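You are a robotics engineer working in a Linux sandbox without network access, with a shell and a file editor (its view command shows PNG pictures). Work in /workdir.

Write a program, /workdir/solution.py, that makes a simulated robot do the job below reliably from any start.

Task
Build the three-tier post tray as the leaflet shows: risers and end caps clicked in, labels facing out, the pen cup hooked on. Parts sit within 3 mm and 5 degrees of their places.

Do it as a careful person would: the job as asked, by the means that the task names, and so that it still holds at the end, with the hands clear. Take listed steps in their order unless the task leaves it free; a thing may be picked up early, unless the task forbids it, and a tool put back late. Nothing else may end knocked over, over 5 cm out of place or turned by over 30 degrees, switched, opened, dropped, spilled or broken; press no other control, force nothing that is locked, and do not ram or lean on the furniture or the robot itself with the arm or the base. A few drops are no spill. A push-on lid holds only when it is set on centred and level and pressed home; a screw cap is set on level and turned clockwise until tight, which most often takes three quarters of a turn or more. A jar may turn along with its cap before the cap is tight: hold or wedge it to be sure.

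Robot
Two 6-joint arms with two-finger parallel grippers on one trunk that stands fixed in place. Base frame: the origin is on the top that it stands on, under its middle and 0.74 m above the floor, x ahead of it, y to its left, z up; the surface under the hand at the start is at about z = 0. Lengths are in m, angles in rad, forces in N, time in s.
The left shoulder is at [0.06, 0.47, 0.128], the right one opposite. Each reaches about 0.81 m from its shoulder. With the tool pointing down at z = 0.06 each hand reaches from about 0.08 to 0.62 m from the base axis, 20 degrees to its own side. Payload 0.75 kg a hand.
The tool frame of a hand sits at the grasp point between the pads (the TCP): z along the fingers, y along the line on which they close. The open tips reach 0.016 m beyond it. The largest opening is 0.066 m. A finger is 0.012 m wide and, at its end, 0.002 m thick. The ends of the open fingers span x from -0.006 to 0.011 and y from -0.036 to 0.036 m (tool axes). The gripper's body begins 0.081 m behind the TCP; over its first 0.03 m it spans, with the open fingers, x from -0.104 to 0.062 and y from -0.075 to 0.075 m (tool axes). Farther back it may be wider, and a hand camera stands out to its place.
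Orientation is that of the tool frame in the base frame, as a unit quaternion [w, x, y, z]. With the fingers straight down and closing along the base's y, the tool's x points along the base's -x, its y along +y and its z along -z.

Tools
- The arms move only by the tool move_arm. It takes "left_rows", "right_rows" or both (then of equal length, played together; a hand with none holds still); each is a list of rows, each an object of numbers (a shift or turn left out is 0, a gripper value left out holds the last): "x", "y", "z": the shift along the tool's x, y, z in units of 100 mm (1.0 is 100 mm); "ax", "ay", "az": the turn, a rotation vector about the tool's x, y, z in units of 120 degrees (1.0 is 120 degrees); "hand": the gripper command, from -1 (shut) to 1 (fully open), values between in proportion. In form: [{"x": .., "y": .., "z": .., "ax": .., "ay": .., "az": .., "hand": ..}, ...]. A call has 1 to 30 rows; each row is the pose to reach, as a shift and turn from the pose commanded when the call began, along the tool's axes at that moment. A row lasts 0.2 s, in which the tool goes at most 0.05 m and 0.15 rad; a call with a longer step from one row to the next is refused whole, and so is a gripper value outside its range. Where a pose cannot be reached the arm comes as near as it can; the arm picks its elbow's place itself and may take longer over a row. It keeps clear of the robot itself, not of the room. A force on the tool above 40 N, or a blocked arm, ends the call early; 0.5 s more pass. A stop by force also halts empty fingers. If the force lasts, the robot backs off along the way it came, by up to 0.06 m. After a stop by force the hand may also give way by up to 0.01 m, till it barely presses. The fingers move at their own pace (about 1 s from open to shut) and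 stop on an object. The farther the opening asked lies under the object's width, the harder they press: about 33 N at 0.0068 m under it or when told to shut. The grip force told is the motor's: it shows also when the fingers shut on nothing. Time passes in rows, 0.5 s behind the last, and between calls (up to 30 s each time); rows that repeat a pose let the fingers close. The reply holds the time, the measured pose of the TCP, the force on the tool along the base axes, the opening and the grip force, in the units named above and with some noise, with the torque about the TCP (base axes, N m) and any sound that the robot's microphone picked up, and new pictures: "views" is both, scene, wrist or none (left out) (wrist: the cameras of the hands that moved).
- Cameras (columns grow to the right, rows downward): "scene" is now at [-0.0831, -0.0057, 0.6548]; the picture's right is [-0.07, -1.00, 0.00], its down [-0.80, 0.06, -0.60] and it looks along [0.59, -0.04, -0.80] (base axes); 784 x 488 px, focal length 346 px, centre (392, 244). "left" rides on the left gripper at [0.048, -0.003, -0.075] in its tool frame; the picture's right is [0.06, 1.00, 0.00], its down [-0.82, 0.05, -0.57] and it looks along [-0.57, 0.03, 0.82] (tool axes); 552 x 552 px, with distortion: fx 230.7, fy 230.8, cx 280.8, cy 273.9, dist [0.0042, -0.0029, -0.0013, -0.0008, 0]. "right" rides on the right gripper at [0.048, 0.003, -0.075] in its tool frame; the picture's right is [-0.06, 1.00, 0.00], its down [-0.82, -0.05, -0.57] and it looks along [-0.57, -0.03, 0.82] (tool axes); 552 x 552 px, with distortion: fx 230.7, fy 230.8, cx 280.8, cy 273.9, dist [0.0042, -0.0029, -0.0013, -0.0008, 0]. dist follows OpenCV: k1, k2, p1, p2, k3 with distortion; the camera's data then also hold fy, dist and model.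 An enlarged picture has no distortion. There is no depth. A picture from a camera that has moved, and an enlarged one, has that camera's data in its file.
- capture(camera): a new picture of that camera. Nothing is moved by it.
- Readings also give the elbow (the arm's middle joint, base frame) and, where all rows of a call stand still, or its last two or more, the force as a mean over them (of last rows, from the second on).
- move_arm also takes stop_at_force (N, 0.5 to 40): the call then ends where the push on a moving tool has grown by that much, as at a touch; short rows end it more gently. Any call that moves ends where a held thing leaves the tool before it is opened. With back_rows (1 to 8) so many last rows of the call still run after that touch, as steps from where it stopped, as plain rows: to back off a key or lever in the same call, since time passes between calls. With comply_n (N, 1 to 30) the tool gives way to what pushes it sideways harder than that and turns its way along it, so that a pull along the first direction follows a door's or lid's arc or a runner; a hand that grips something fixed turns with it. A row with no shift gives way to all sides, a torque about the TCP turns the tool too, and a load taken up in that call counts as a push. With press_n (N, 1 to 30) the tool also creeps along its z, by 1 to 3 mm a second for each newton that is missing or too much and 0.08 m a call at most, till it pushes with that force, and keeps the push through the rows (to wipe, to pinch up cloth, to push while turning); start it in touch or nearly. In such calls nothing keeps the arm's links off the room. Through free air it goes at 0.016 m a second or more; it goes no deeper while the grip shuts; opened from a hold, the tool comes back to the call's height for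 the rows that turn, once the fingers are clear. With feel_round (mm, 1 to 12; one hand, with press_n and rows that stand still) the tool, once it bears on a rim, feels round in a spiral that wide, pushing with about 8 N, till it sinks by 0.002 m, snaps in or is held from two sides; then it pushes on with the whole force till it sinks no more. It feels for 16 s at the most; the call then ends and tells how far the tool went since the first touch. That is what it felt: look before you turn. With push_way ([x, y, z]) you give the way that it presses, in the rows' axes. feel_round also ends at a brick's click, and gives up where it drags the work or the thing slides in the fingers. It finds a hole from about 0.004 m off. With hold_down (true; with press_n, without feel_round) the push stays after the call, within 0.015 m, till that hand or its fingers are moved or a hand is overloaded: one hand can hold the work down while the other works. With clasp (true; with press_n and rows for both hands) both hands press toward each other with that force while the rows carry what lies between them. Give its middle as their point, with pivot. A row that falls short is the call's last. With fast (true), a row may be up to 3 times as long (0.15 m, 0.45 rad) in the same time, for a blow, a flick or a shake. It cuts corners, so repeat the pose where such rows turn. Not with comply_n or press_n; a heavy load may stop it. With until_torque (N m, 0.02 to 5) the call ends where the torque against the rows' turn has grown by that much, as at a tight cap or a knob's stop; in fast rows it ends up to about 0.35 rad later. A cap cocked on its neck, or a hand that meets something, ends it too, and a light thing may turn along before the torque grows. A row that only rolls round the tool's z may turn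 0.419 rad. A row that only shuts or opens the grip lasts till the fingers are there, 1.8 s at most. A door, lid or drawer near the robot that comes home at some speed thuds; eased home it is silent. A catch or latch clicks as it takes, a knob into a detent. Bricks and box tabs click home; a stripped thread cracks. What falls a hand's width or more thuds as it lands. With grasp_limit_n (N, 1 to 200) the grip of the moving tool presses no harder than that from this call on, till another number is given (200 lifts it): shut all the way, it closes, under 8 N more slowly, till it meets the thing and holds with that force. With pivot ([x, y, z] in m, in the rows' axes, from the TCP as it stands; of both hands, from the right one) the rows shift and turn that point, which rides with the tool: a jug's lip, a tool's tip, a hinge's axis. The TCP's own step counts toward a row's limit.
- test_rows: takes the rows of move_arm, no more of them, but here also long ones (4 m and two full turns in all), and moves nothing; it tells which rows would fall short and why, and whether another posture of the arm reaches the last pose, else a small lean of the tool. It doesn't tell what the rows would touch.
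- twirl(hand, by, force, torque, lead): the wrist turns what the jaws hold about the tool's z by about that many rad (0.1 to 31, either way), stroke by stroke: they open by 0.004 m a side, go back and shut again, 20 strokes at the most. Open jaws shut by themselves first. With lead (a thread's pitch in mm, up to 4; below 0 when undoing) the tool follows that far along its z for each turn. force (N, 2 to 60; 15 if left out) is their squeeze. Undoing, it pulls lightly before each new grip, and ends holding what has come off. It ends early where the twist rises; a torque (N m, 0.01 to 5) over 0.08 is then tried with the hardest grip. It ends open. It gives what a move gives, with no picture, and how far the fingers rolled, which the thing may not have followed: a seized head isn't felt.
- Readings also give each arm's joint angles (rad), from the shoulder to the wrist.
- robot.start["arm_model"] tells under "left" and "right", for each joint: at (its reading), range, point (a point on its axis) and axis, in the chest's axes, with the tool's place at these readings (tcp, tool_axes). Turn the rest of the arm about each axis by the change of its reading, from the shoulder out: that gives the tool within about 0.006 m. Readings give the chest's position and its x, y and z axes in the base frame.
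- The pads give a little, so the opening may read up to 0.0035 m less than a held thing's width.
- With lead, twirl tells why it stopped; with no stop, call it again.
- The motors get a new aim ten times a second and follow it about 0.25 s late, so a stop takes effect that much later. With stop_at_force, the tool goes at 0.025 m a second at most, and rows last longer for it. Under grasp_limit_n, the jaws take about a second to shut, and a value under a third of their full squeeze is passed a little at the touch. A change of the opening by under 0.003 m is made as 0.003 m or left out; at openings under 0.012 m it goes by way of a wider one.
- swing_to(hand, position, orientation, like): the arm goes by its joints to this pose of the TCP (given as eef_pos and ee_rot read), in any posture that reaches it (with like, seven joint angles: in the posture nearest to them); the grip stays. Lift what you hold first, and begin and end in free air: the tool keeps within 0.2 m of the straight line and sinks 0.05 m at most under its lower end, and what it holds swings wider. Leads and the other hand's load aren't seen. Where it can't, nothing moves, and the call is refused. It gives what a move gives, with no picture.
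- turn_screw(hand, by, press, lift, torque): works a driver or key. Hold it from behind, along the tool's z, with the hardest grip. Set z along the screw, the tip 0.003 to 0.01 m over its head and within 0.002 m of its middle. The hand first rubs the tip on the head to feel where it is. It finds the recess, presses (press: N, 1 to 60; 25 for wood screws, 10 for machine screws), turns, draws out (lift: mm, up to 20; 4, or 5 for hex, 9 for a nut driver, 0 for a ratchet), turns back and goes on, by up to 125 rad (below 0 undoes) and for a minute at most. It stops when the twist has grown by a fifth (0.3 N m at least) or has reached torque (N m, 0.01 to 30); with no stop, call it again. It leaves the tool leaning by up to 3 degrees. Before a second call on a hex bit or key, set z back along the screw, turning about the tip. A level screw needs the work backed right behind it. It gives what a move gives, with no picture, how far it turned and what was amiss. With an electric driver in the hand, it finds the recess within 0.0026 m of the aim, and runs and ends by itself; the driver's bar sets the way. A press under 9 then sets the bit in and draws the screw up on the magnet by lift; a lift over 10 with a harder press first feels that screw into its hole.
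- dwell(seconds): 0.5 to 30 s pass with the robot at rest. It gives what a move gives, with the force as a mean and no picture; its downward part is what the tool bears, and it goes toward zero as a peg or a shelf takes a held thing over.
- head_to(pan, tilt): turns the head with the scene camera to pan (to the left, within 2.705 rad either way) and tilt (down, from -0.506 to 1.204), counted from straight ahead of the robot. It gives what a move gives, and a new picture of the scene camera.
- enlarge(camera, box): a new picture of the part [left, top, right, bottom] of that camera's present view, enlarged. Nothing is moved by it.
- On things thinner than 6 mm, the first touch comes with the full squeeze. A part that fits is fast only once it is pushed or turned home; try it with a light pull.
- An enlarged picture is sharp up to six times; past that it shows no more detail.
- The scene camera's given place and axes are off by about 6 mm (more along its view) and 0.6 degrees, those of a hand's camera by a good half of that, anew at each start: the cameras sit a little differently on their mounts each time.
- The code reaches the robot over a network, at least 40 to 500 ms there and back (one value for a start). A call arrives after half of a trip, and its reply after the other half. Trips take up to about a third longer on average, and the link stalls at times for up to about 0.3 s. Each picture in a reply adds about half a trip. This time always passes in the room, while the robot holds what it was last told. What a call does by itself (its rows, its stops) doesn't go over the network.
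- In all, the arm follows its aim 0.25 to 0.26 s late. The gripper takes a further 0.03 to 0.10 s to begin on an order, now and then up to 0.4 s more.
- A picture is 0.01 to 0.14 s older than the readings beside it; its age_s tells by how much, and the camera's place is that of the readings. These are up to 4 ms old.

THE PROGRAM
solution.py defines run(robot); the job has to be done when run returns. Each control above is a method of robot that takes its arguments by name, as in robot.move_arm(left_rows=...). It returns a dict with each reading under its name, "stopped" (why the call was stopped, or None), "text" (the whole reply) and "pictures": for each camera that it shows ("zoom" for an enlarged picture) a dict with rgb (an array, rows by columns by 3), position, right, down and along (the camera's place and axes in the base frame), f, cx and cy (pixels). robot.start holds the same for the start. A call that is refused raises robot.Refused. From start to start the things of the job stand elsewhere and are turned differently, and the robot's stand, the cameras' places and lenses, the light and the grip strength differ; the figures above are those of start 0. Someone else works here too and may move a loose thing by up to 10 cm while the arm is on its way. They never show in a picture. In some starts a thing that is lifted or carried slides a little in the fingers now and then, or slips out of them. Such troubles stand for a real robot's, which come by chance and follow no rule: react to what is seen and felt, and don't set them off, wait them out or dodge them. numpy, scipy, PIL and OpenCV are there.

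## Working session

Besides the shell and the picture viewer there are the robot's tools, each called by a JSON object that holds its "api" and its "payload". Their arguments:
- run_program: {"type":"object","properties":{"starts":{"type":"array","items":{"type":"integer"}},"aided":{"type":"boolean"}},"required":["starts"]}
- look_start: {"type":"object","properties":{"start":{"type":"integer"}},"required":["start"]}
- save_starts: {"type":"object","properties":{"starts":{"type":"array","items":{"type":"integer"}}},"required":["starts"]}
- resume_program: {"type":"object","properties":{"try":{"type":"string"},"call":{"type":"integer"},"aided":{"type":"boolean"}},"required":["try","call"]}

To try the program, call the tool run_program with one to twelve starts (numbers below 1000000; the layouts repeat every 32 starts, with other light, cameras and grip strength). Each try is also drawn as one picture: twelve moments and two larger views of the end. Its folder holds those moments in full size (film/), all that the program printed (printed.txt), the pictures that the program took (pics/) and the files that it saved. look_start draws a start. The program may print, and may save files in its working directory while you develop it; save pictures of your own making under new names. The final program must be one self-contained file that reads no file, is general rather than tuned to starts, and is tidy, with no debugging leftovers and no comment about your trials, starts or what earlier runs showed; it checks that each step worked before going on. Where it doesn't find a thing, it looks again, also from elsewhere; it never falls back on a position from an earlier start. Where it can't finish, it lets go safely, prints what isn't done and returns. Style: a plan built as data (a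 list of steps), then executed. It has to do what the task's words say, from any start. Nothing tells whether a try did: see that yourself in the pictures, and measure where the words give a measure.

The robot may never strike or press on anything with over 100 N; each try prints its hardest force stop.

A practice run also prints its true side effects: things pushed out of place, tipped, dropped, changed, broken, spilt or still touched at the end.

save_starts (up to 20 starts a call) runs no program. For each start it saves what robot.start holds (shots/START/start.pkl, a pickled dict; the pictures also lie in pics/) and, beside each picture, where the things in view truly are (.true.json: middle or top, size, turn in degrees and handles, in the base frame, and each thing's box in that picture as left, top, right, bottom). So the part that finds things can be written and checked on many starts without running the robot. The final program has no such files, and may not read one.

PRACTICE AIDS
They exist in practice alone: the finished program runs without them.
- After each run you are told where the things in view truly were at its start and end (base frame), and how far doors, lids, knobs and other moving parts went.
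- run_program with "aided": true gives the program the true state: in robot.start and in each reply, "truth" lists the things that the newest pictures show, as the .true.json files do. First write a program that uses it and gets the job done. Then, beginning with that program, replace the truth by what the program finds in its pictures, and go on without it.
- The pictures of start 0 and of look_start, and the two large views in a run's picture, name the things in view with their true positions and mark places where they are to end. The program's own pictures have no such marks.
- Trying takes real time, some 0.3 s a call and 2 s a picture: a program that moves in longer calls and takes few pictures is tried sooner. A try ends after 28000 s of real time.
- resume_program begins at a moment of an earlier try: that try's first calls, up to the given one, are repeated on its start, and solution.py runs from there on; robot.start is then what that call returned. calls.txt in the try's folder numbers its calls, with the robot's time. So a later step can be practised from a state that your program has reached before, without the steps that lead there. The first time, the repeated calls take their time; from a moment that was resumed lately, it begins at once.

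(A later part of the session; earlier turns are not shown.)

```bash
cd /workdir && cat src/h_grasp* src/i_skills*
```

```text
# ---------------------------------------------------------------- choosing grasps

HOVER = 0.035 * UP
BACKS = [(back * MM, spread * MM) for spread in (20, 10) for back in (0, 4, 8, 11, 13, 14.5, 16, 17.5)]
PALM_CORNERS = np.array([(-0.104, 0, -0.081), (0.062, 0, -0.081), (0.064, 0, -0.064)])


@dataclass
class Grasp:
    """An arm, the pose of its hand in a part's frame, the part's width there, and where the part is to go."""

    arm: Arm
    tool: np.ndarray
    width: float
    opening: float
    start: np.ndarray
    end: np.ndarray
    fitting: bool
    cost: float


def grips(kind, fitting):
    """All poses of a hand on a kind of part, with the width and the price of each."""
    most = 11 if fitting or kind in TRAYS else 17 if kind is RISER else 31
    rows = [(place(*point) @ CLOSING[axis] @ rz(flip * DEG) @ ry(math.pi - tilt), width * MM, worse)
            for point, axis, width, worse in kind.holds if worse < 1 or not fitting
            for flip in (0, 180)[:1 if len(kind.turns) > 2 else 2] for tilt in np.arange(-most, most + 1) * 0.1]
    return (np.array(column) for column in zip(*rows))


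def ease(arm, tools, tilt=0.0, lift=HOVER):
    """The price of each pose of the hand, reached from above; infinite where it cannot be."""
    prices = np.full(tools.shape[:-2], np.inf)
    fair = (tools[..., 2, 2] < -0.42) & (np.abs(tools[..., 2, 1]) < 0.3)
    fair &= (tools[..., 2, :3] @ PALM_CORNERS.T).min(-1) + tools[..., 2, 3] > -0.003
    tools = tools[fair]
    slant = np.arctan2(-tools[:, 2, 0], -tools[:, 2, 2])
    price = np.maximum(arm.price(tools), arm.price(shift(*lift) @ tools))
    prices[fair] = np.nan_to_num(price + (slant - tilt) ** 2 + 2 * np.minimum(slant, 0) ** 2, nan=np.inf)
    return prices


def hold_prices(arm, kind, poses, tools, lift=HOVER):
    """For each pose of a part and each grip, the price of the best way to hold it so."""
    return ease(arm, np.array(poses)[:, None, None] @ (np.array(kind.turns) @ tools[:, None]), kind.tilt, lift).min(2)


def first_free(cell, arm, tools, prices, openings, skip=(), lift=HOVER, need=0.0012):
    """Price and index of the best pose in which the hand touches nothing, with a price on small gaps."""
    best = None
    for index in zip(*np.unravel_index(np.argsort(prices, axis=None)[:10], prices.shape)):
        if prices[index] >= (best[0] if best else np.inf):
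            break
        gap = np.inf
        for way, opening in [(0 * lift, opening) for opening in openings] + [(lift, openings[0])]:
            if gap >= need:
                gap = min(gap, cell.clearance(arm, arm.solve(shift(*way) @ tools[index]), opening, skip=skip))
        if gap >= need and (not best or prices[index] + need / gap < best[0]):
            best = prices[index] + need / gap, index
    return best


def choose_grasp(cell, part, ends, prices=(0.0,), fitting=False, skip=()):
    """The best grasp to take a part from where it is to one of some poses; None if there is none."""
    kind, turns, ends = part.kind, np.array(part.kind.turns), np.array(ends)
    tools, widths, worse = grips(kind, fitting)
    lift = kind.approach(ends[0]) if fitting else HOVER
    bounds = np.array([worse + hold_prices(arm, kind, [part.world], tools)[0] +
                       (hold_prices(arm, kind, ends, tools, lift) + np.array(prices)[:, None]).min(0) for arm in cell.arms])
    best = None
    for side, number in zip(*np.unravel_index(np.argsort(bounds, axis=None)[:70], bounds.shape)):
        arm, width = cell.arms[side], widths[number]
        if bounds[side, number] + 0.15 >= (best.cost if best else np.inf):
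            break
        for back, spread in BACKS:
            extra = worse[number] + (back / (0.006 if kind in TRAYS else 0.025)) ** 2 + 60 * (0.02 - spread)
            if best and bounds[side, number] - worse[number] + extra + 0.1 >= best.cost:
                continue
            tool, opening = tools[number] @ shift(z=-back), min(width + spread, WIDEST)
            starts, finals = part.world @ turns @ tool, ends[:, None] @ turns @ tool
            start = first_free(cell, arm, starts, ease(arm, starts, kind.tilt), [opening], skip)
            final = start and first_free(cell, arm, finals, ease(arm, finals, kind.tilt, lift) + np.array(prices)[:, None],
                                         [opening, width + 0.004], (part, *skip), lift)
            if final and (not best or extra + start[0] + final[0] < best.cost):
                best = Grasp(arm, tool, width, opening, turns[start[1]], ends[final[1][0]], fitting,
                             extra + start[0] + final[0])
    return best


class Floor:
    """A map of the bare table: how far each point is from the nearest thing."""

    CELL = 0.003

    def __init__(self, footprints):
        taken = np.ones(np.ceil(np.ptp(WORK_AREA, axis=0) / self.CELL).astype(int)[::-1], np.uint8)
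        for points in footprints:
            cv2.fillConvexPoly(taken, cv2.convexHull(np.rint((points[:, :2] - WORK_AREA[0]) / self.CELL).astype(np.int32)), 0)
        self.map = (ndimage.distance_transform_edt(taken) - ndimage.distance_transform_edt(1 - taken)) * self.CELL

    def room(self, points):
        """The least distance of the points along the last axis but one."""
        cells = np.clip(np.rint((points[..., :2] - WORK_AREA[0]) / self.CELL), 0, np.array(self.map.shape[::-1]) - 1)
        return self.map[cells[..., 1].astype(int), cells[..., 0].astype(int)].min(-1)


def footprint(thing, where=None):
    return apply(thing.world if where is None else where, thing.shape.hull)


def floor_without(cell, parts):
    things = [thing for thing in cell.world.things + [cell.board] if not any(thing.rides(part) for part in parts)]
    return Floor([footprint(thing) for thing in things] + cell.fixtures[0].shape.hulls)


def free_poses(cell, part, reserved):
    """Poses in which a part can be laid down on the bare table, away from the reserved floor, with their prices."""
    floor, spots = floor_without(cell, [part]), lattice((0.1, -0.36, 0), (0.54, 0.36, 0), 0.015)
    radius, big = part.shape.radius, part.kind in TRAYS
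    room, apart = floor.room(spots[:, None]), 1.0 if big else Floor(reserved).room(spots[:, None])
    prices = 0.03 / np.maximum(room - radius * (0.4 if big else 1), 1e-4) + 0.06 / np.maximum(apart - radius, 1e-4)
    prices = prices + 1.5 * np.linalg.norm(spots - part.middle, axis=1)
    poses, costs = [], []
    for _ in range(7):
        spot, price = spots[prices.argmin()], prices.min()
        prices[np.linalg.norm(spots - spot, axis=1) < (0.03 if big else 0.09)] = np.inf
        for rest in part.kind.rests[:4]:
            for yaw in np.arange(0, 360, 15) * DEG:
                where = part.resting(rz(yaw) @ rest, spot)
                if price < 6 and lean(rest) < 2 and floor.room(apply(where, part.shape.dots)) > 0.012:
                    poses.append(where)
                    costs.append(price)
    return np.reshape(poses, (-1, 4, 4)), np.array(costs)


def way_round(cell, part, goal, reserved, fitting):
    """A grasp to lay a part down so that it gets to its goal from there with the fewest further grasps."""
    kind, turns = part.kind, np.array(part.kind.turns)
    poses, prices = free_poses(cell, part, reserved)
    if not len(poses):
        return None

    def table(places, fitting):
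        tools, _, worse = grips(kind, fitting)
        return np.hstack([hold_prices(arm, kind, places, tools) + worse / 2 for arm in cell.arms])

    def last(arm, tool, width, worse):
        tools, lift = goal @ turns @ tool @ shift(z=-0.013), kind.approach(goal)
        found = first_free(cell, arm, tools, ease(arm, tools, kind.tilt, lift), [width + 0.01], cell.movables, lift)
        return found[0] + worse / 2 if found else np.inf

    loose = table(poses, False)
    direct = (table(poses, fitting) + [last(arm, *grip) for arm in cell.arms for grip in zip(*grips(kind, fitting))]).min(1)
    further = np.array([((row + loose).min(1) + prices + direct).min() for row in loose]) + 4
    prices = prices + np.minimum(direct, further)
    total = (table([part.world], False) + loose).min(1) + prices
    best = [index for index in np.argsort(total)[:40] if np.isfinite(total[index])]
    return best and choose_grasp(cell, part, poses[best], prices[best]) or None

# ---------------------------------------------------------------- taking, fitting and pressing parts

def peek(cell, point, offsets):
    """Brings a hand's camera to one of the offsets from a point, looking at it; returns the view from there."""
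    turns = np.array([rz(yaw * DEG) @ ry(math.pi - slant) for yaw in range(0, 360, 15) for slant in (-0.3, 0, 0.3, 0.6)])
    best = None
    for arm in (arm for arm in cell.arms if not arm.held):
        tools = np.repeat(turns[None], len(offsets), 0)
        tools[..., :3, 3] = point + np.array(offsets)[:, None] - turns[:, :3, :3] @ arm.lens[:3, 3]
        x, y, z = np.einsum("oi,otij->jot", -np.array(offsets), (tools @ arm.lens)[..., :3, :3])
        aside = np.hypot(x, y + 0.3 * z) / np.maximum(z, 1e-3)
        found = first_free(cell, arm, tools, ease(arm, tools) + np.where(aside < 0.55, 4 * aside ** 2, np.inf), [WIDEST],
                           need=0.03)
        if found and (not best or found[0] < best[0]):
            best = found[0], arm, tools[found[1]]
    if best:
        cell.travel(best[1], best[1].reach(best[2]), WIDEST)
    return best and cell.capture(best[1])


def settle(arm, goal, keys=((0, 0, 0),), slack=(1.3, 1.3), axes=np.eye(4), tries=6):
    """Corrects the hand until the key points (in its frame) lie within the slack (mm along the axes) of the goal's."""
    for _ in range(tries):
        miss = (apply(arm.hand.world, keys) - apply(goal, keys)) @ axes[:3, :3] / MM
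        good = np.linalg.norm(miss[:, :2] / slack, axis=1).max() < 1 and np.abs(miss[:, 2]).max() < 2
        if good and norm(rotvec(inv(goal) @ arm.hand.world)) < 1.2 * DEG:
            break
        arm.move(goal)
        if arm.touching:
            break


def take(cell, part, grasp, wary):
    """Grips the part, lifts it and looks how it lies in the hand. A wary hand gives up on a poor sight of it."""
    arm, kind = grasp.arm, part.kind

    def goal(height):
        return shift(z=height) @ part.world @ grasp.start @ grasp.tool

    def look():
        (due, share), = cell.look(arm, part)
        log("  look", due, share, twist(inv(arm.hand.world) @ goal(0)) * U6)
        if due > 8 and share < (0.25 if wary else 0.08):
            raise Stopped(f"the {part.name} is not where it was")

    def miss():
        return twist(inv(arm.hand.world) @ goal(0)) * (1, 0, 1, 0, 1, 0)

    part.doubted = True
    cell.travel(arm, arm.reach(goal(HOVER[2])), grasp.opening)
    look()
    for height, slack in ((0.018, 2), (0, 1.5)):
        settle(arm, goal(height), slack=(slack, slack), tries=3)
        look()
    if norm(miss()[:3]) > 0.003:
        settle(arm, goal(0), tries=3)
    offset = miss()
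    if norm(offset[:3]) > 0.006:
        raise Stopped(f"the hand does not get to the {part.name}")
    arm.grip(0)
    log("  grip", arm.opening, arm.squeeze)
    if not max(grasp.width - 0.004, 0.0007) < arm.opening < grasp.width + 0.003:
        raise Stopped(f"the fingers missed the {part.name}")
    offset[[1, 3]] = np.sign(apply(inv(grasp.tool), part.shape.middle)[1]) * np.multiply(kind.droop, (MM, DEG))
    unsure = np.array([0.8, 0.3, 0.8, 0.5, 1.2, 0.5]) * (3 if kind in TRAYS else 1) * np.repeat([MM, DEG], 3)
    part.origin = part.world, part.parent
    cell.world.put(part, arm.hand.world @ untwist(offset) @ inv(grasp.tool), arm.hand, unsure + np.abs(offset) / 5,
                   arm.hand.world)
    arm.held, arm.grasp, arm.gripped, arm.taken = part, grasp, arm.opening, arm.hand.world
    arm.move(shift(*HOVER * (1 + kind.mass)) @ arm.hand.world, learn=0)
    (due, share), = observe(cell, arm)
    if wary and due > 15 and share < 0.22:
        raise Misheld(f"the {part.name} does not lie in the hand as it should")


def observe(cell, arm, *others):
    """Checks that the hand still has its part, and looks how it lies there and where the other things are."""
    part, world = arm.held, cell.world
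    if not arm.holding:
        raise Stopped(f"the {part.name} has slipped out")
    views = [cell.capture(arm)]
    if part.kind in (*TRAYS, CUP, DIVIDER):
        views.append(cell.close_up(part, *others))
    before, best = world.saved(), None
    for slide, swing in ((0.3, 0.4), (5, 8)):
        world.restore(before)
        world.loosen(part, np.array([slide * MM, 0, slide * MM, 0, swing * DEG, 0]), arm.hand.world)
        support = cell.fit(views, [part, *others])
        log("  held", slide, support, twist(part.local @ arm.grasp.tool) * U6)
        if not best or support[0][1] > 1.15 * best[0][0][1] + 0.03:
            best = support, world.saved()
    world.restore(best[1])
    return best[0]


def let_go(cell, arm, where, carrier):
    part, tool = arm.held, inv(arm.held.local)
    arm.grip(arm.grasp.opening)
    arm.held = part.origin = None
    cell.world.put(part, where, carrier, doubt(1.2, 1.5, 1.2, 0.8))
    arm.move(shift(*HOVER) @ where @ tool)


def misfit(part, carrier, seat):
    """Where the part's key points are from their seats, in mm along the carrier's axes."""
    keys = np.array(part.kind.keys) * MM
    misses = [apply(inv(carrier.world) @ part.world @ turn, keys) - apply(seat, keys) for turn in part.kind.turns]
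    return min(misses, key=norm) / MM


class Seeker:
    """Chooses where to aim a part, from where it has failed to go in and how it drifted on its way down."""

    def __init__(self, chance, slack):
        self.slack, self.seats, self.weights = np.array(slack), chance.normal(0, 1, (400, 2)), np.ones(400)
        self.drift, self.aim = np.zeros(2), np.zeros(2)

    def learn(self, above, landed, entered):
        self.drift += 0.6 * (np.clip(landed - above, -2, 2) - self.drift)
        self.aim = -self.drift
        if not entered:
            self.weights[lengths(self.seats - landed / self.slack) < 1.1] *= 0.15
            self.aim += self.seats[(self.weights @ (lengths(self.seats[:, None] - self.seats) < 1)).argmax()] * self.slack


def insert(cell, arm, carrier, seat, wary):
    """Lowers the held part into its seat on the carrier, pushes it home and lets go."""
    part, grasp = arm.held, arm.grasp
    kind, entry, clicks = part.kind, part.kind.entry * MM, cell.link.clicks
    tools = carrier.world @ seat @ np.array(kind.turns) @ inv(part.local)
    lift = kind.approach(carrier.world)
    found = first_free(cell, arm, tools, ease(arm, tools, kind.tilt, lift), [grasp.opening, grasp.width + 0.004], [part],
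                       lift, 1e-5)
    if not found:
        raise Blocked(f"no room for the hand where the {part.name} goes")
    turn, seeker = kind.turns[found[1][0]], Seeker(cell.chance, kind.slack)

    def goal(height):
        return carrier.world @ shift(*seeker.aim * MM, height) @ seat @ turn @ inv(part.local)

    def line_up(height, wider):
        settle(arm, goal(height), apply(part.local, np.array(kind.keys) * MM), np.multiply(kind.slack, wider),
               carrier.world, 3 if wider > 1 else 7)

    def look():
        support = observe(cell, arm, carrier)[1]
        log("  seat", misfit(part, carrier, seat).ravel())
        return support

    def aside():
        return misfit(part, carrier, seat)[:, :2].mean(0)

    def entered():
        log("  down", misfit(part, carrier, seat).ravel(), arm.force)
        return cell.link.clicks > clicks or misfit(part, carrier, seat)[:, 2].max() < kind.entry - 4.5

    def tip():
        return arm.hand.world[:3, 3] if kind in TRAYS else apply(carrier.world @ seat, np.mean(kind.keys, axis=0) * MM)

    def lower(exact):
        line_up(entry + 0.007, 2)
        look()
        line_up(entry + 0.003, 1)
        log("  lined", seeker.aim, misfit(part, carrier, seat).ravel())
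        above = aside()
        arm.move(goal(entry - 0.003), learn=0, gap=0.002)
        landed = aside()
        if not entered():
            arm.move(goal(entry - 0.007), learn=0, gap=0.002)
        if not entered():
            arm.push((1, 2, 3), tip())
        if entered():
            arm.move(goal(-0.002), learn=0, gap=0.004)
        look()
        if not entered():
            seeker.learn(above, landed, False)
        elif exact and np.abs(aside() * kind.slides).max() > 1.5:
            seeker.learn(above, aside(), True)
        else:
            return True

    cell.travel(arm, arm.reach(shift(*lift) @ goal(0)))
    due, share = look()
    if wary and due > 25 and share < 0.12:
        carrier.bottom.doubted = True
        raise Stopped(f"the {carrier.name} is not where it was")
    try:
        if not any(lower(attempt < 3) for attempt in range(6)):
            arm.move(goal(lift[2]))
            arm.move(shift(*lift) @ goal(0))
            raise Stopped(f"the {part.name} does not go in")
        if kind.push and cell.link.clicks == clicks:
            arm.push(kind.push * np.array([0.3, 0.6, 0.8, 1]), tip())
            log("  pushed", misfit(part, carrier, seat).ravel(), arm.force)
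            arm.relax()
    except Stopped:
        if cell.link.clicks == clicks:
            raise
    let_go(cell, arm, carrier.world @ seat @ turn, carrier)
    part.clicked, part.doubted = cell.link.clicks > clicks, False
    log("  after", cell.look(arm, part), misfit(part, carrier, seat).ravel())


def press(cell, part, force):
    """Presses a riser down by its shoulder, or a cap by its top, with the fingertips until it clicks."""
    opening, upright = 0.0085 * (part.kind is RISER), np.sign(part.world[2, 2])
    point = np.array([0, 0, upright * RISER_LENGTH / 2 * MM if opening else part.shape.most[2]])
    holds = np.array([shift(*point) @ (np.eye(4) if upright > 0 else OVER) @ turn @ ry(math.pi - slant) @
                      shift(-0.0012 - 0.004 * min(slant / 0.15, 1), 0, -0.0167) for slant in np.arange(9) * 0.1 for turn in SPINS])
    tools, best, clicks = shift(z=0.004) @ part.world @ holds, None, cell.link.clicks
    for arm in cell.arms:
        found = first_free(cell, arm, tools, ease(arm, tools, 0, 0.02 * UP), [opening], [part], 0.02 * UP)
        if found and (not best or found[0] < best[0]):
            best = found[0], arm, holds[found[1]]
    if not best:
        raise Stopped(f"no hand gets at the {part.name}")
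    _, arm, hold = best
    wider = opening + 0.008 * (opening > 0)
    cell.travel(arm, arm.reach(shift(z=0.02) @ part.world @ hold), wider)
    cell.look(arm, part)
    settle(arm, shift(z=0.014 if opening else 0.005) @ part.world @ hold, [(0, 0, 0.0167)], (1, 1))
    arm.move(shift(z=0.003 if opening else 0) @ part.world @ hold, learn=0, gap=0.004)
    if opening:
        arm.grip(opening)
    joints = arm.reach(part.world @ hold)
    for push in np.arange(6, force + 1, 6):
        arm.push([push], apply(part.world, point), joints)
        log("  press", push, twist(inv(part.world @ hold) @ arm.hand.world) * U6, arm.force, arm.opening)
        if cell.link.clicks > clicks:
            part.clicked = True
            break
    arm.relax(wider)
    arm.move(shift(z=0.025) @ part.world @ hold, wider)


def set_down(cell, arm, where):
    """Lays the held part on the table."""
    part = arm.held
    tools = where @ np.array(part.kind.turns) @ inv(part.local)
    found = first_free(cell, arm, tools, ease(arm, tools, part.kind.tilt), [arm.grasp.opening], [part], need=-0.003)
    if not found:
        raise Blocked(f"no room for the hand where the {part.name} is to lie")
    where = where @ part.kind.turns[found[1][0]]

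    def goal(height):
        return shift(z=height) @ where @ inv(part.local)

    cell.travel(arm, arm.reach(goal(0.025)))
    observe(cell, arm)
    settle(arm, goal(0.01), slack=(3, 3), tries=2)
    arm.move(goal(-0.0015), learn=0, gap=0.004)
    if apply(part.world, part.shape.hull)[:, 2].min() > 0.001:
        arm.move(goal(-0.0015), gap=0.004)
    where = shift(*(part.middle - apply(where, part.shape.middle))[:2]) @ where
    let_go(cell, arm, where, None)
    cell.world.loosen(part, doubt(2, 0, 0, 2))
    log("  laid", cell.look(arm, part), twist(part.world) * U6)


def put_back(cell, arm):
    """Takes the hand back to where it gripped its part, and lets go there."""
    part = arm.held
    cell.travel(arm, arm.reach(shift(*HOVER * (1 + arm.load)) @ arm.taken))
    settle(arm, shift(z=0.018) @ arm.taken, tries=3)
    arm.move(arm.taken, learn=0, gap=0.004)
    part.local = inv(arm.hand.world) @ part.origin[0]
    let_go(cell, arm, *part.origin)
```

```bash
cd /workdir && cat src/j_job* && cat dev/plan.py dev/ed.py dev/devtools.py
```

```text
# ---------------------------------------------------------------- the plan

@dataclass
class Step:
    """Fit a part whose name begins so into a seat on the carrier; with no carrier, set it out on the table."""

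    what: str
    carrier: str = None
    seat: np.ndarray = None
    part: Part = None
    done: bool = False


def leaflet_steps():
    label, tier = place(0, -78.5, 8), place(z=TRAY_HEIGHT + RISER_LENGTH)

    def risers(tray):
        return [Step("riser", tray, place(x, y, TRAY_HEIGHT + RISER_LENGTH / 2)) for x, y in BOSSES]

    return [
        Step("black tray"),
        *risers("black tray"), Step("green label", "black tray", label),
        Step("blue tray", "black tray", tier),
        *risers("blue tray"), Step("yellow label", "blue tray", label),
        Step("orange tray", "blue tray", tier),
        Step("red label", "orange tray", label), *(Step("divider", "orange tray", place(x, 0, 3)) for x in GUIDES),
        Step("pen cup", "orange tray", place(135.8, 0, TRAY_HEIGHT - 67.4)),
        *(Step("end cap", "orange tray", place(x, y, TRAY_HEIGHT)) for x, y in BOSSES),
    ]


# ---------------------------------------------------------------- carrying the plan out

BETWEEN_THE_ARMS = place(265, 40, FOOT_HEIGHT, -25)
ATTEMPTS = 10


class Job:
    def __init__(self, robot):
        self.cell = Cell(robot)
        self.world, self.parts = self.cell.world, self.cell.parts
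        self.site = self.reserved = self.trouble = self.reviewed = None
        self.shaken = False

    def prepare(self):
        """Parks the arms, finds all things, ties the cameras to the arms and chooses where to build."""
        cell = self.cell
        cell.link.call("head_to", pan=0.0, tilt=0.95)
        self.review()
        for arm in cell.arms:
            cell.calibrate(arm)
        missing = [part.name for part in self.parts.values() if not part.known and part.shape.radius > 0.05]
        if missing:
            raise Stopped("not found: " + ", ".join(missing))
        for name in ("rack", "stand"):
            view = peek(cell, self.parts[name].middle, RING[::3] * 0.08 + 0.25 * UP)
            if view:
                log("peek", name, cell.fit([view], [self.parts[name]]))
        self.choose_site()
        return True

    def loose(self):
        return [part for part in self.cell.movables if part.kind not in TRAYS]

    def choose_site(self):
        tray, loose = self.parts["black tray"], self.loose()
        fixed, small = floor_without(self.cell, [tray, *loose]), [Floor([footprint(part)]) for part in loose]
        moves = lattice((-60, -90, -35), (60, 90, 35), 5)
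        sites = np.array([shift(x * MM, y * MM) @ BETWEEN_THE_ARMS @ rz(turn * DEG) for x, y, turn in moves])
        points = tray.shape.dots[tray.shape.dots[:, 2] < 0.001]
        points = np.vstack([cv2.convexHull(tray.shape.hull[:, :2].astype(np.float32))[:, 0], points[::4, :2],
                            points[np.abs(points[:, 1]) > 0.079, :2]])
        points = points @ sites[:, :2, :2].transpose(0, 2, 1) + sites[:, None, :2, 3]
        prices = ((moves / (30, 45, 20)) ** 2).sum(1) + (0.015 / np.maximum(fixed.room(points) - 0.008, 1e-4)) ** 2
        prices += sum(1.0 * (floor.room(points) < 0.03) for floor in small)
        self.site = sites[prices.argmin()]
        self.reserved = [footprint(tray, self.site)]
        log("site", moves[prices.argmin()], prices.min(), fixed.room(points[prices.argmin()]))

    def review(self):
        """With both arms parked, looks over the table, checks what has changed or is in doubt and finds what is lost."""
        cell, parts = self.cell, [part for part in self.parts.values() if not part.bottom.parent]
        if self.reviewed == cell.link.moves and not any(part.lost or part.doubted for part in parts):
            return
        cell.park()
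        view = cell.capture()
        for part in parts:
            if part.lost or part.known and (part.doubted or not (part.parent and part.fitted) and self.stirred(part, view)):
                self.find(part)
        cell.fit([view], [])
        sketch, self.reviewed = Sketch(cell, view, 2), cell.link.moves
        for part in parts:
            part.backdrop = sketch if part.known else part.backdrop

    def stirred(self, part, view):
        """Whether the overview has changed where it showed a thing."""
        if part.backdrop is None:
            return True
        then = part.backdrop
        at = (then.which == then.things.index(part)) & view.clear(then.pixels)
        pixels = then.pixels[at]
        if len(pixels):
            now = view.render(self.world.things, pixels)[0]
            pixels = pixels[now == self.world.things.index(part)]
        if len(pixels) < 4:
            return False
        gaps = np.linalg.norm(tone(view.sample(view.tones(0.8), pixels)) - tone(view.sample(then.view.tones(0.8), pixels)), axis=1)
        return (gaps > 2.5).mean() > (0.04 if part.shape.radius > 0.09 else 0.2)

    def find(self, part):
        """Looks for a thing from the head; then, if it is missing or in doubt, with the hands' cameras."""
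        cell = self.cell
        if part.origin:
            self.world.put(part, *part.origin, doubt(1.5, 1, 2, 2))
        there = locate(cell, part, cell.overview)
        if not there and (there is False or part.doubted) and cell.board.known and part.searches < 3:
            part.searches += 1
            spots = [np.array([x, y, 0]) for x in (0.47, 0.2) for y in (0, -0.28, 0.28)]
            for spot in [part.middle] * part.known + sorted(spots, key=lambda spot: norm(spot - part.middle)):
                view = peek(cell, spot, np.vstack([RING[::2] * 0.1 + height * UP for height in (0.26, 0.36)]))
                if view:
                    cell.fit([view], [])
                    verdict = locate(cell, part, view)
                    there = there if verdict is None else verdict
                    if there is not False:
                        break
            cell.park()
        part.lost, part.doubted, part.origin = there is False, False, None
        log("found", part.name, there, twist(part.world) * U6)

    def read(self, label):
        """Makes sure which face of a label bears the text."""
        for side in (1, -1):
            if not label.read:
                ways = [apply(pose(label.world[:3, :3]), (x, y * side, 0)) for x in (-0.04, 0, 0.04) for y in (0.1, -0.1)]
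                view = peek(self.cell, label.middle, [way + height * UP for way in ways[::1 if side > 0 else 2]
                                                      for height in (0.15, 0.2)])
                if view:
                    self.cell.fit([view], [label])
                    read_label(self.cell, label, self.cell.enlarge(view, apply(label.world, label.shape.corners), 3))
        if not label.read:
            raise Stopped(f"the {label.name}'s text does not show")

    def lay(self, part, grasp, wary):
        log("== lay", part.name, grasp.arm.side, twist(grasp.tool) * U6, grasp.cost, twist(grasp.end) * U6)
        part.moves += 1
        take(self.cell, part, grasp, wary)
        set_down(self.cell, grasp.arm, grasp.end)

    def goal(self, part):
        """Where a part will end, or one like it."""
        where, steps = np.eye(4), leaflet_steps()
        step = next(step for step in steps[::-1] if part.name.startswith(step.what))
        while step.carrier:
            where = step.seat @ where
            step = next(each for each in steps if each.what == step.carrier)
        return (self.parts["black tray"].world if self.parts["black tray"].fitted else self.site) @ where

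    def shift_aside(self, part, wary, goal, fitting=True):
        """Lays a part down where it is better to take, or else first moves a neighbour that is in the hand's way."""
        grasp = way_round(self.cell, part, goal, self.reserved, fitting)
        if grasp:
            return self.lay(part, grasp, wary)
        near = [other for other in self.loose() if 0 < norm(other.middle - part.middle) < part.shape.radius + 0.12]
        for other in near:
            other.lost = True
        helps = near and way_round(self.cell, part, goal, self.reserved, fitting)
        for other in near:
            other.lost = False
        for other in sorted(near if helps else [], key=lambda other: norm(other.middle - part.middle)):
            reserved = self.reserved + [part.middle + RING * (part.shape.radius + 0.06)]
            grasp = way_round(self.cell, other, self.goal(other), reserved, True)
            if grasp:
                return self.lay(other, grasp, wary)
        raise Blocked(f"no hand gets at the {part.name}")

    def set_out(self, step, wary):
        """Clears the site and sets the bottom tray on it."""
        tray = step.part = self.parts[step.what]
        off = twist(inv(self.site) @ tray.world)
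        if norm(off[:2]) < 0.012 and abs(off[5]) < 7 * DEG:
            tray.fitted = True
            return True
        near = [part for part in self.loose() if Floor(self.reserved).room(footprint(part)) < 0.025]
        for part in near:
            grasp = way_round(self.cell, part, self.goal(part), self.reserved, True)
            if grasp:
                return self.lay(part, grasp, wary)
        if near:
            return self.shift_aside(near[0], wary, self.goal(near[0]))
        if floor_without(self.cell, [tray]).room(apply(self.site, tray.shape.dots)) < 0.008:
            return self.choose_site()
        grasp = choose_grasp(self.cell, tray, [self.site])
        return self.lay(tray, grasp, wary) if grasp else self.shift_aside(tray, wary, self.site, False)

    def seated(self, step):
        """Looks at the step's part and tells whether it sits in its seat."""
        part, carrier = step.part, self.parts[step.carrier]
        (due, share), _ = self.cell.watch(part, carrier)
        if due > 10 and share < 0.12 and not part.clicked:
            part.doubted = True
            self.find(part)
        miss = misfit(part, carrier, step.seat)
        log("  seated", due, share, miss.ravel())
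        return part.known and (part.clicked or max(np.abs(miss[:, :2]).max(), miss[:, 2].max()) < 2.6)

    def finish(self, step):
        """Presses home a part that has been let go in its seat and has yet to click, and checks that it sits."""
        part, carrier = step.part, self.parts[step.carrier]
        if part.kind in (RISER, CAP) and not part.clicked and part.presses < 3:
            part.presses += 1
            return press(self.cell, part, 24 + 6 * min(part.presses, 2))
        part.fitted = self.seated(step)
        if part.clicked:
            goals = carrier.world @ step.seat @ np.array(part.kind.turns)
            self.world.put(part, min(goals, key=lambda goal: norm(twist(inv(goal) @ part.world))), carrier,
                           doubt(0.3, 0.3, 0.4, 0))
        elif part.known:
            self.world.put(part, part.world, carrier if part.fitted else None, doubt(1, 1, 0.5, 0.5))
        return part.fitted

    def fit(self, step, wary):
        """Does the next thing toward getting a part into the step's seat; tells whether it is there."""
        cell, carrier = self.cell, self.parts[step.carrier]
        if not carrier.known:
            raise Stopped(f"the {carrier.name} is not in sight")
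        if step.part and step.part.known and step.part.parent is carrier:
            return self.finish(step)
        goal = carrier.world @ step.seat
        parts = [part for part in self.world.things if part.name.startswith(step.what) and not part.fitted]
        if not parts:
            raise Stopped(f"no {step.what} is in sight")
        parts.sort(key=lambda part: norm(part.middle - goal[:3, 3]))
        parts = [part for part in parts if part.parent is None] + [part for part in parts if part.parent][:3]
        if not parts[0].read:
            return self.read(parts[0])
        grasps = [(choose_grasp(cell, part, [goal], fitting=True), part) for part in parts]
        grasp, step.part = min(grasps, key=lambda pair: pair[0].cost - 3 * (pair[1].parent is None) if pair[0] else np.inf)
        if not grasp:
            return self.shift_aside(step.part, wary, goal)
        detour = grasp.cost > 5 and way_round(cell, step.part, goal, self.reserved, True)
        if detour and detour.cost + 1 + step.part.moves < grasp.cost:
            return self.lay(step.part, detour, wary)
        log("== fit", step.part.name, grasp.arm.side, twist(grasp.tool) * U6, grasp.opening, grasp.cost)
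        take(cell, step.part, grasp, wary)
        insert(cell, grasp.arm, carrier, step.seat, wary)

    def recover(self):
        """After a mishap: notes where it was, frees the hands of what they no longer hold and draws them up."""
        for arm in self.cell.arms:
            if arm.held and not arm.holding:
                log("dropped", arm.held.name, arm.opening)
                self.world.put(arm.held, arm.held.world, None, np.zeros(6))
                arm.held.lost, arm.held = True, None
            if not arm.parked:
                arm.shunned.append(arm.joints)
                arm.trim, arm.anchored = np.clip(arm.trim, -0.015, 0.015), False
                if not arm.held:
                    arm.grip(min(arm.opening + 0.01, WIDEST))
                with suppress(Stopped):
                    arm.move(shift(z=0.025) @ arm.hand.world, learn=0)

    def put_away(self, arm, troubles):
        """Lays down what a hand holds, wherever there is room, or else puts it back."""
        part = arm.held
        poses, prices = free_poses(self.cell, part, self.reserved)
        if not arm.grasp.fitting:
            poses, prices = np.vstack([poses, [arm.grasp.end]]), np.append(prices, -2)
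        tools = poses[:, None] @ np.array(part.kind.turns) @ inv(part.local)
        found = first_free(self.cell, arm, tools, ease(arm, tools, part.kind.tilt) + prices[:, None], [arm.grasp.opening],
                           [part], need=-0.003)
        if found and troubles % 3 < 2 and not isinstance(self.trouble, Misheld):
            return set_down(self.cell, arm, poses[found[1][0]])
        return put_back(self.cell, arm)

    def advance(self, step, troubles):
        """One move toward a step; tells whether the step is done."""
        arm, wary = self.cell.holder, troubles < 2
        if not arm:
            self.review()
            return self.fit(step, wary) if step.carrier else self.set_out(step, wary)
        if arm.held is not step.part or not arm.grasp.fitting or troubles % 3 == 0 or isinstance(self.trouble, Blocked):
            return self.put_away(arm, troubles)
        if self.parts[step.carrier].bottom.doubted:
            self.review()
        return insert(self.cell, arm, self.parts[step.carrier], step.seat, wary)

    def clear_hands(self, troubles):
        if self.cell.holder:
            return self.put_away(self.cell.holder, troubles)
        self.cell.park()
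        return True

    def persist(self, action):
        """Repeats an action until it reports success, recovering from mishaps; tells whether it did."""
        troubles, self.trouble = 0, None
        for arm in self.cell.arms:
            arm.shunned = []
        for _ in range(3 * ATTEMPTS):
            try:
                if self.shaken:
                    self.shaken = False
                    self.recover()
                if action(troubles):
                    return True
            except (Stopped, self.cell.link.robot.Refused, ValueError, cv2.error) as trouble:
                print("Trouble:", trouble)
                troubles, self.trouble, self.shaken = troubles + 1, trouble, True
                if troubles == ATTEMPTS:
                    break
        return False


def run(robot):
    steps, job = leaflet_steps(), Job(robot)
    last_look = [step for step in steps if step.what.endswith(("label", "divider", "cup"))]
    if job.persist(lambda _: job.prepare()):
        for step in steps + last_look:
            step.done = job.persist(lambda troubles: job.advance(step, troubles))
            log("#### step", step.what, step.done)
            if not step.done and step.what.endswith(("tray", "riser")):
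                break
    job.persist(job.clear_hands)
    undone = [step.what + (f" on the {step.carrier}" if step.carrier else "") for step in steps
              if not step.done or step.part.kind in (RISER, CAP) and not step.part.clicked]
    print("Not done: " + "; ".join(undone) if undone else "The post tray is built.")
"""plans the whole job on a layout with true places and an ideal arm"""
import sys,runpy,time,json
M=runpy.run_path('/workdir/dev/fake.py');globals().update({k:v for k,v in M.items() if not k.startswith('__')})
G=M['search'].__globals__;os.chdir('/tmp/fk')
V='-v' in sys.argv
OUT=[]
def log(*a):
    if V or str(a[0]).startswith(('==','site','Trouble','Not','The post')): OUT.append(' '.join(str(G['_f'](x)) for x in a))
    if V: print(OUT[-1])
def pr(*a):
    log(*a)
    if a[0]=='Trouble:' and not isinstance(a[1],Stopped): raise
G['log']=log;G['print']=pr
NAMES={'black bottom tray':'black tray','blue middle tray':'blue tray','orange top tray':'orange tray','grey pen cup':'pen cup'}
LYING={(14,'yellow'):rx(-QUARTER)@rz(0),(15,'red'):rx(-QUARTER),(19,'yellow'):rx(QUARTER),(24,'red'):rx(QUARTER)}
CAPS={12:(.187,.214,180),16:(.165,.025,-100),18:(.237,.164,180),27:(.233,.219,-45)}
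def layout(n,parts):
    P={}
    for cam in('scene','left','right'):
        j=json.load(open(f'/workdir/shots/{n}/pics/000_{cam}.true.json'));j=j['things'] if isinstance(j,dict) else j
        for t in j:
            nm=NAMES.get(t['name'],t['name'])
            if nm in parts: P[nm]=shift(*t['centre'])@rz(t['yaw']*DEG)@LYING.get((n,nm.split()[0]),np.eye(4))@shift(*-parts[nm].shape.middle)
            if 'divider' in nm: d=t['centre']
    x=.2735 if d[0]>.25 else .2235
    P['stand']=shift(x,d[1]);P['rack']=shift(x-.0145,d[1]+.6105);P['leaflet']=shift(x+.25,d[1]+.52)@ry(.515)
    for k in('black tray','blue tray','orange tray'): P[k][2,3]=.003*(k[:3]=='bla')
    if n in CAPS:
        x,y,a=CAPS[n];P['end cap 4']=parts['end cap 4'].resting(rz(a*DEG)@rx(QUARTER)@rx(math.pi),np.array([x,y,0]))
    return P
class Ideal(Fake):
    def move_arm(s,**k):
        r=super().move_arm(**k)
        for a in JOB[0].cell.arms:
            rows=k.get(a.side+'_rows')
            if rows and rows[-1].get('hand')==-1 and WIDTH: s.r[a.side+'_opening']=max(WIDTH[-1]-.0015,.0017)
        return s.rep()
JOB=[];WIDTH=[]
def go(n,prep=None):
    OUT.clear()
    def locate(cell,part,view):
        if part.lost or part.name=='end cap 4' and n in CAPS and part.parent is cell.parts['rack']:
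            cell.world.put(part,P[part.name],None,doubt(1,1,1,1));part.read=True
        return True
    G.update(locate=locate)
    init=Job.__init__
    def new(s,r):
        init(s,r);JOB[:]=[s];P.update(layout(n,s.parts))
    P={};Job.__init__=new
    try: G['_run'](Ideal(n))
    finally: Job.__init__=init
_take=G['take']
def take(cell,part,grasp,wary=True): WIDTH.append(grasp.width);_take(cell,part,grasp,wary);WIDTH.clear()
G['take']=take
_push=Arm.push
def push(s,f,p,j=None): s.link.clicks+=max(f)>10
Arm.push=push
Cell.fit=lambda s,v,f:[(50,.7)]*len(f)
Arm.find_fingers=lambda s,v:(0,s.lens);Arm.cover=lambda s,v:None;Job.stirred=lambda s,p,v:p.name=='end cap 4';G['Sketch']=lambda *a:None
if __name__=='__main__':
  for n in [int(a) for a in sys.argv[1:] if a!='-v']:
    t=time.time();go(n)
    short=[]
    for l in OUT:
        w=l.split()
        if l.startswith('== fit'): short.append('%s%s%.1f'%(w[2][:3]+w[3][0]*(w[3]=='tray'),'L' if 'left' in w else 'R',float(w[-1])))
        elif l.startswith('== lay'): short.append('LAY-%s%s%.1f'%(w[2][:3],'L' if 'left' in w else 'R',float(l.split(']')[1].split()[0])))
        else: short.append('<'+l+'>')
    import itertools;short=[k+('*%d'%len(g) if len(g)>1 else '') for k,g in((k,list(g)) for k,g in itertools.groupby(short)) if not(k[:3]=='ris' and float(k[4:])<1.5)]
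    builtins.print(n,'%.0fs'%(time.time()-t),' '.join(short),flush=True)
def sub(f,a,b,n=1):
    f='/workdir/src/'+f+'.py' if '/' not in f else f
    s=open(f).read();assert s.count(a)>=1,(f,a);s=s.replace(a,b) if n==0 else s.replace(a,b,n);open(f,'w').write(s)
def between(f,a,b,new):
    f='/workdir/src/'+f+'.py' if '/' not in f else f
    s=open(f).read();i=s.index(a);j=s.index(b,i) if b else len(s);open(f,'w').write(s[:i]+new+s[j:])

# ---------------------------------------------------------------- DEV
import pickle,time,os
from PIL import Image
np.set_printoptions(precision=2,suppress=True,linewidth=220)
U6=np.repeat([1e3,1/DEG],3)
class Rec:
    def __init__(s,r): s.r=r;s.start=r.start;s.Refused=r.Refused;s.log=[];s.n=0;s.t=0
    def __getattr__(s,name):
        def f(**kw):
            rep=getattr(s.r,name)(**kw);s.n+=1;s.t=rep.get('t',s.t)
            d={k:v for k,v in rep.items() if k not in('pictures','arm_model')}
            d['pictures']={c:{k:v for k,v in p.items() if k!='rgb'} for c,p in (rep.get('pictures') or {}).items()}
            s.log.append((name,kw,d))
            x=[l for l in rep['text'].split('\n') if not l.startswith(('left_','right_','chest','head pan','t:','left joints','right joints','stops so far'))]
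            if x and name in('move_arm','swing_to','dwell'): log('   t=%.0f'%s.t,' | '.join(x)[:300])
            return rep
        return f
    def save(s): pickle.dump(s.log,open('log.pkl','wb'))
NOV=[0]
def overlay(view,world,tag='',up=1):
    E=Edges(view,world.things,world.things,1)
    im=cv2.resize(view.rgb,None,fx=up,fy=up,interpolation=cv2.INTER_CUBIC)
    im=(255*(im/255.)**0.7).astype('u1')
    cov=cv2.resize(view.covered,None,fx=up,fy=up,interpolation=cv2.INTER_NEAREST)
    im[cv2.morphologyEx(cov,cv2.MORPH_GRADIENT,np.ones((2,2),'u1'))>0]=(200,0,200)
    if E.count:
        for p,k in zip(E.pixels,E.match(1)[4]):
            cv2.circle(im,tuple(np.rint(((p+.5)*up-.5)*16).astype(int)),14,(0,255,0) if k>0.3 else (255,0,0),-1,cv2.LINE_AA,4)
    cv2.putText(im,tag,(4,14),0,.5,(255,255,0),1,cv2.LINE_AA)
    return im
_fit=Cell.fit
def fit_dbg(self,views,focus):
    r=_fit(self,views,focus)
    n=getattr(self.link.robot,'n',0)
    for k,v in enumerate(views):
        Image.fromarray(overlay(v,self.world,'%d %s'%(n,' '.join('%s %d/%.2f'%(f.name,*x) for f,x in zip(focus,r))))).save('ov%04d_%d.jpg'%(n,k),quality=88)
    return r
Cell.fit=fit_dbg
import builtins
def _f(x):
    if isinstance(x,float): return round(float(x),4)
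    if isinstance(x,(list,tuple)): return [_f(k) if not isinstance(k,float) else round(float(k),2) for k in x]
    if isinstance(x,np.ndarray) and x.dtype.kind=='f': return '['+' '.join('%.1f'%k for k in x.ravel())+']'
    return x
LOGF=[None,None]
def log(*a):
    if LOGF[0] is None: LOGF[0]=open('log.txt','w')
    builtins.print('#%d'%getattr(LOGF[1],'n',0),*[_f(x) for x in a],flush=True,file=LOGF[0])
def print(*a):
    log(*a)
    if a[0]=='Trouble:' and not isinstance(a[1],Stopped):
        import traceback;log('EXC',traceback.format_exc());builtins.print('EXC',repr(a[1])[:100])
    if a[0]!='Trouble:': builtins.print(str(a[0])[:90],flush=True)
_run=run
def run(robot):
    pickle.dump({k:v for k,v in robot.start.items()},open('start.pkl','wb'))
    robot=LOGF[1]=Rec(robot)
    try: (globals().get('main') or _run)(robot)
    finally: robot.save()
```

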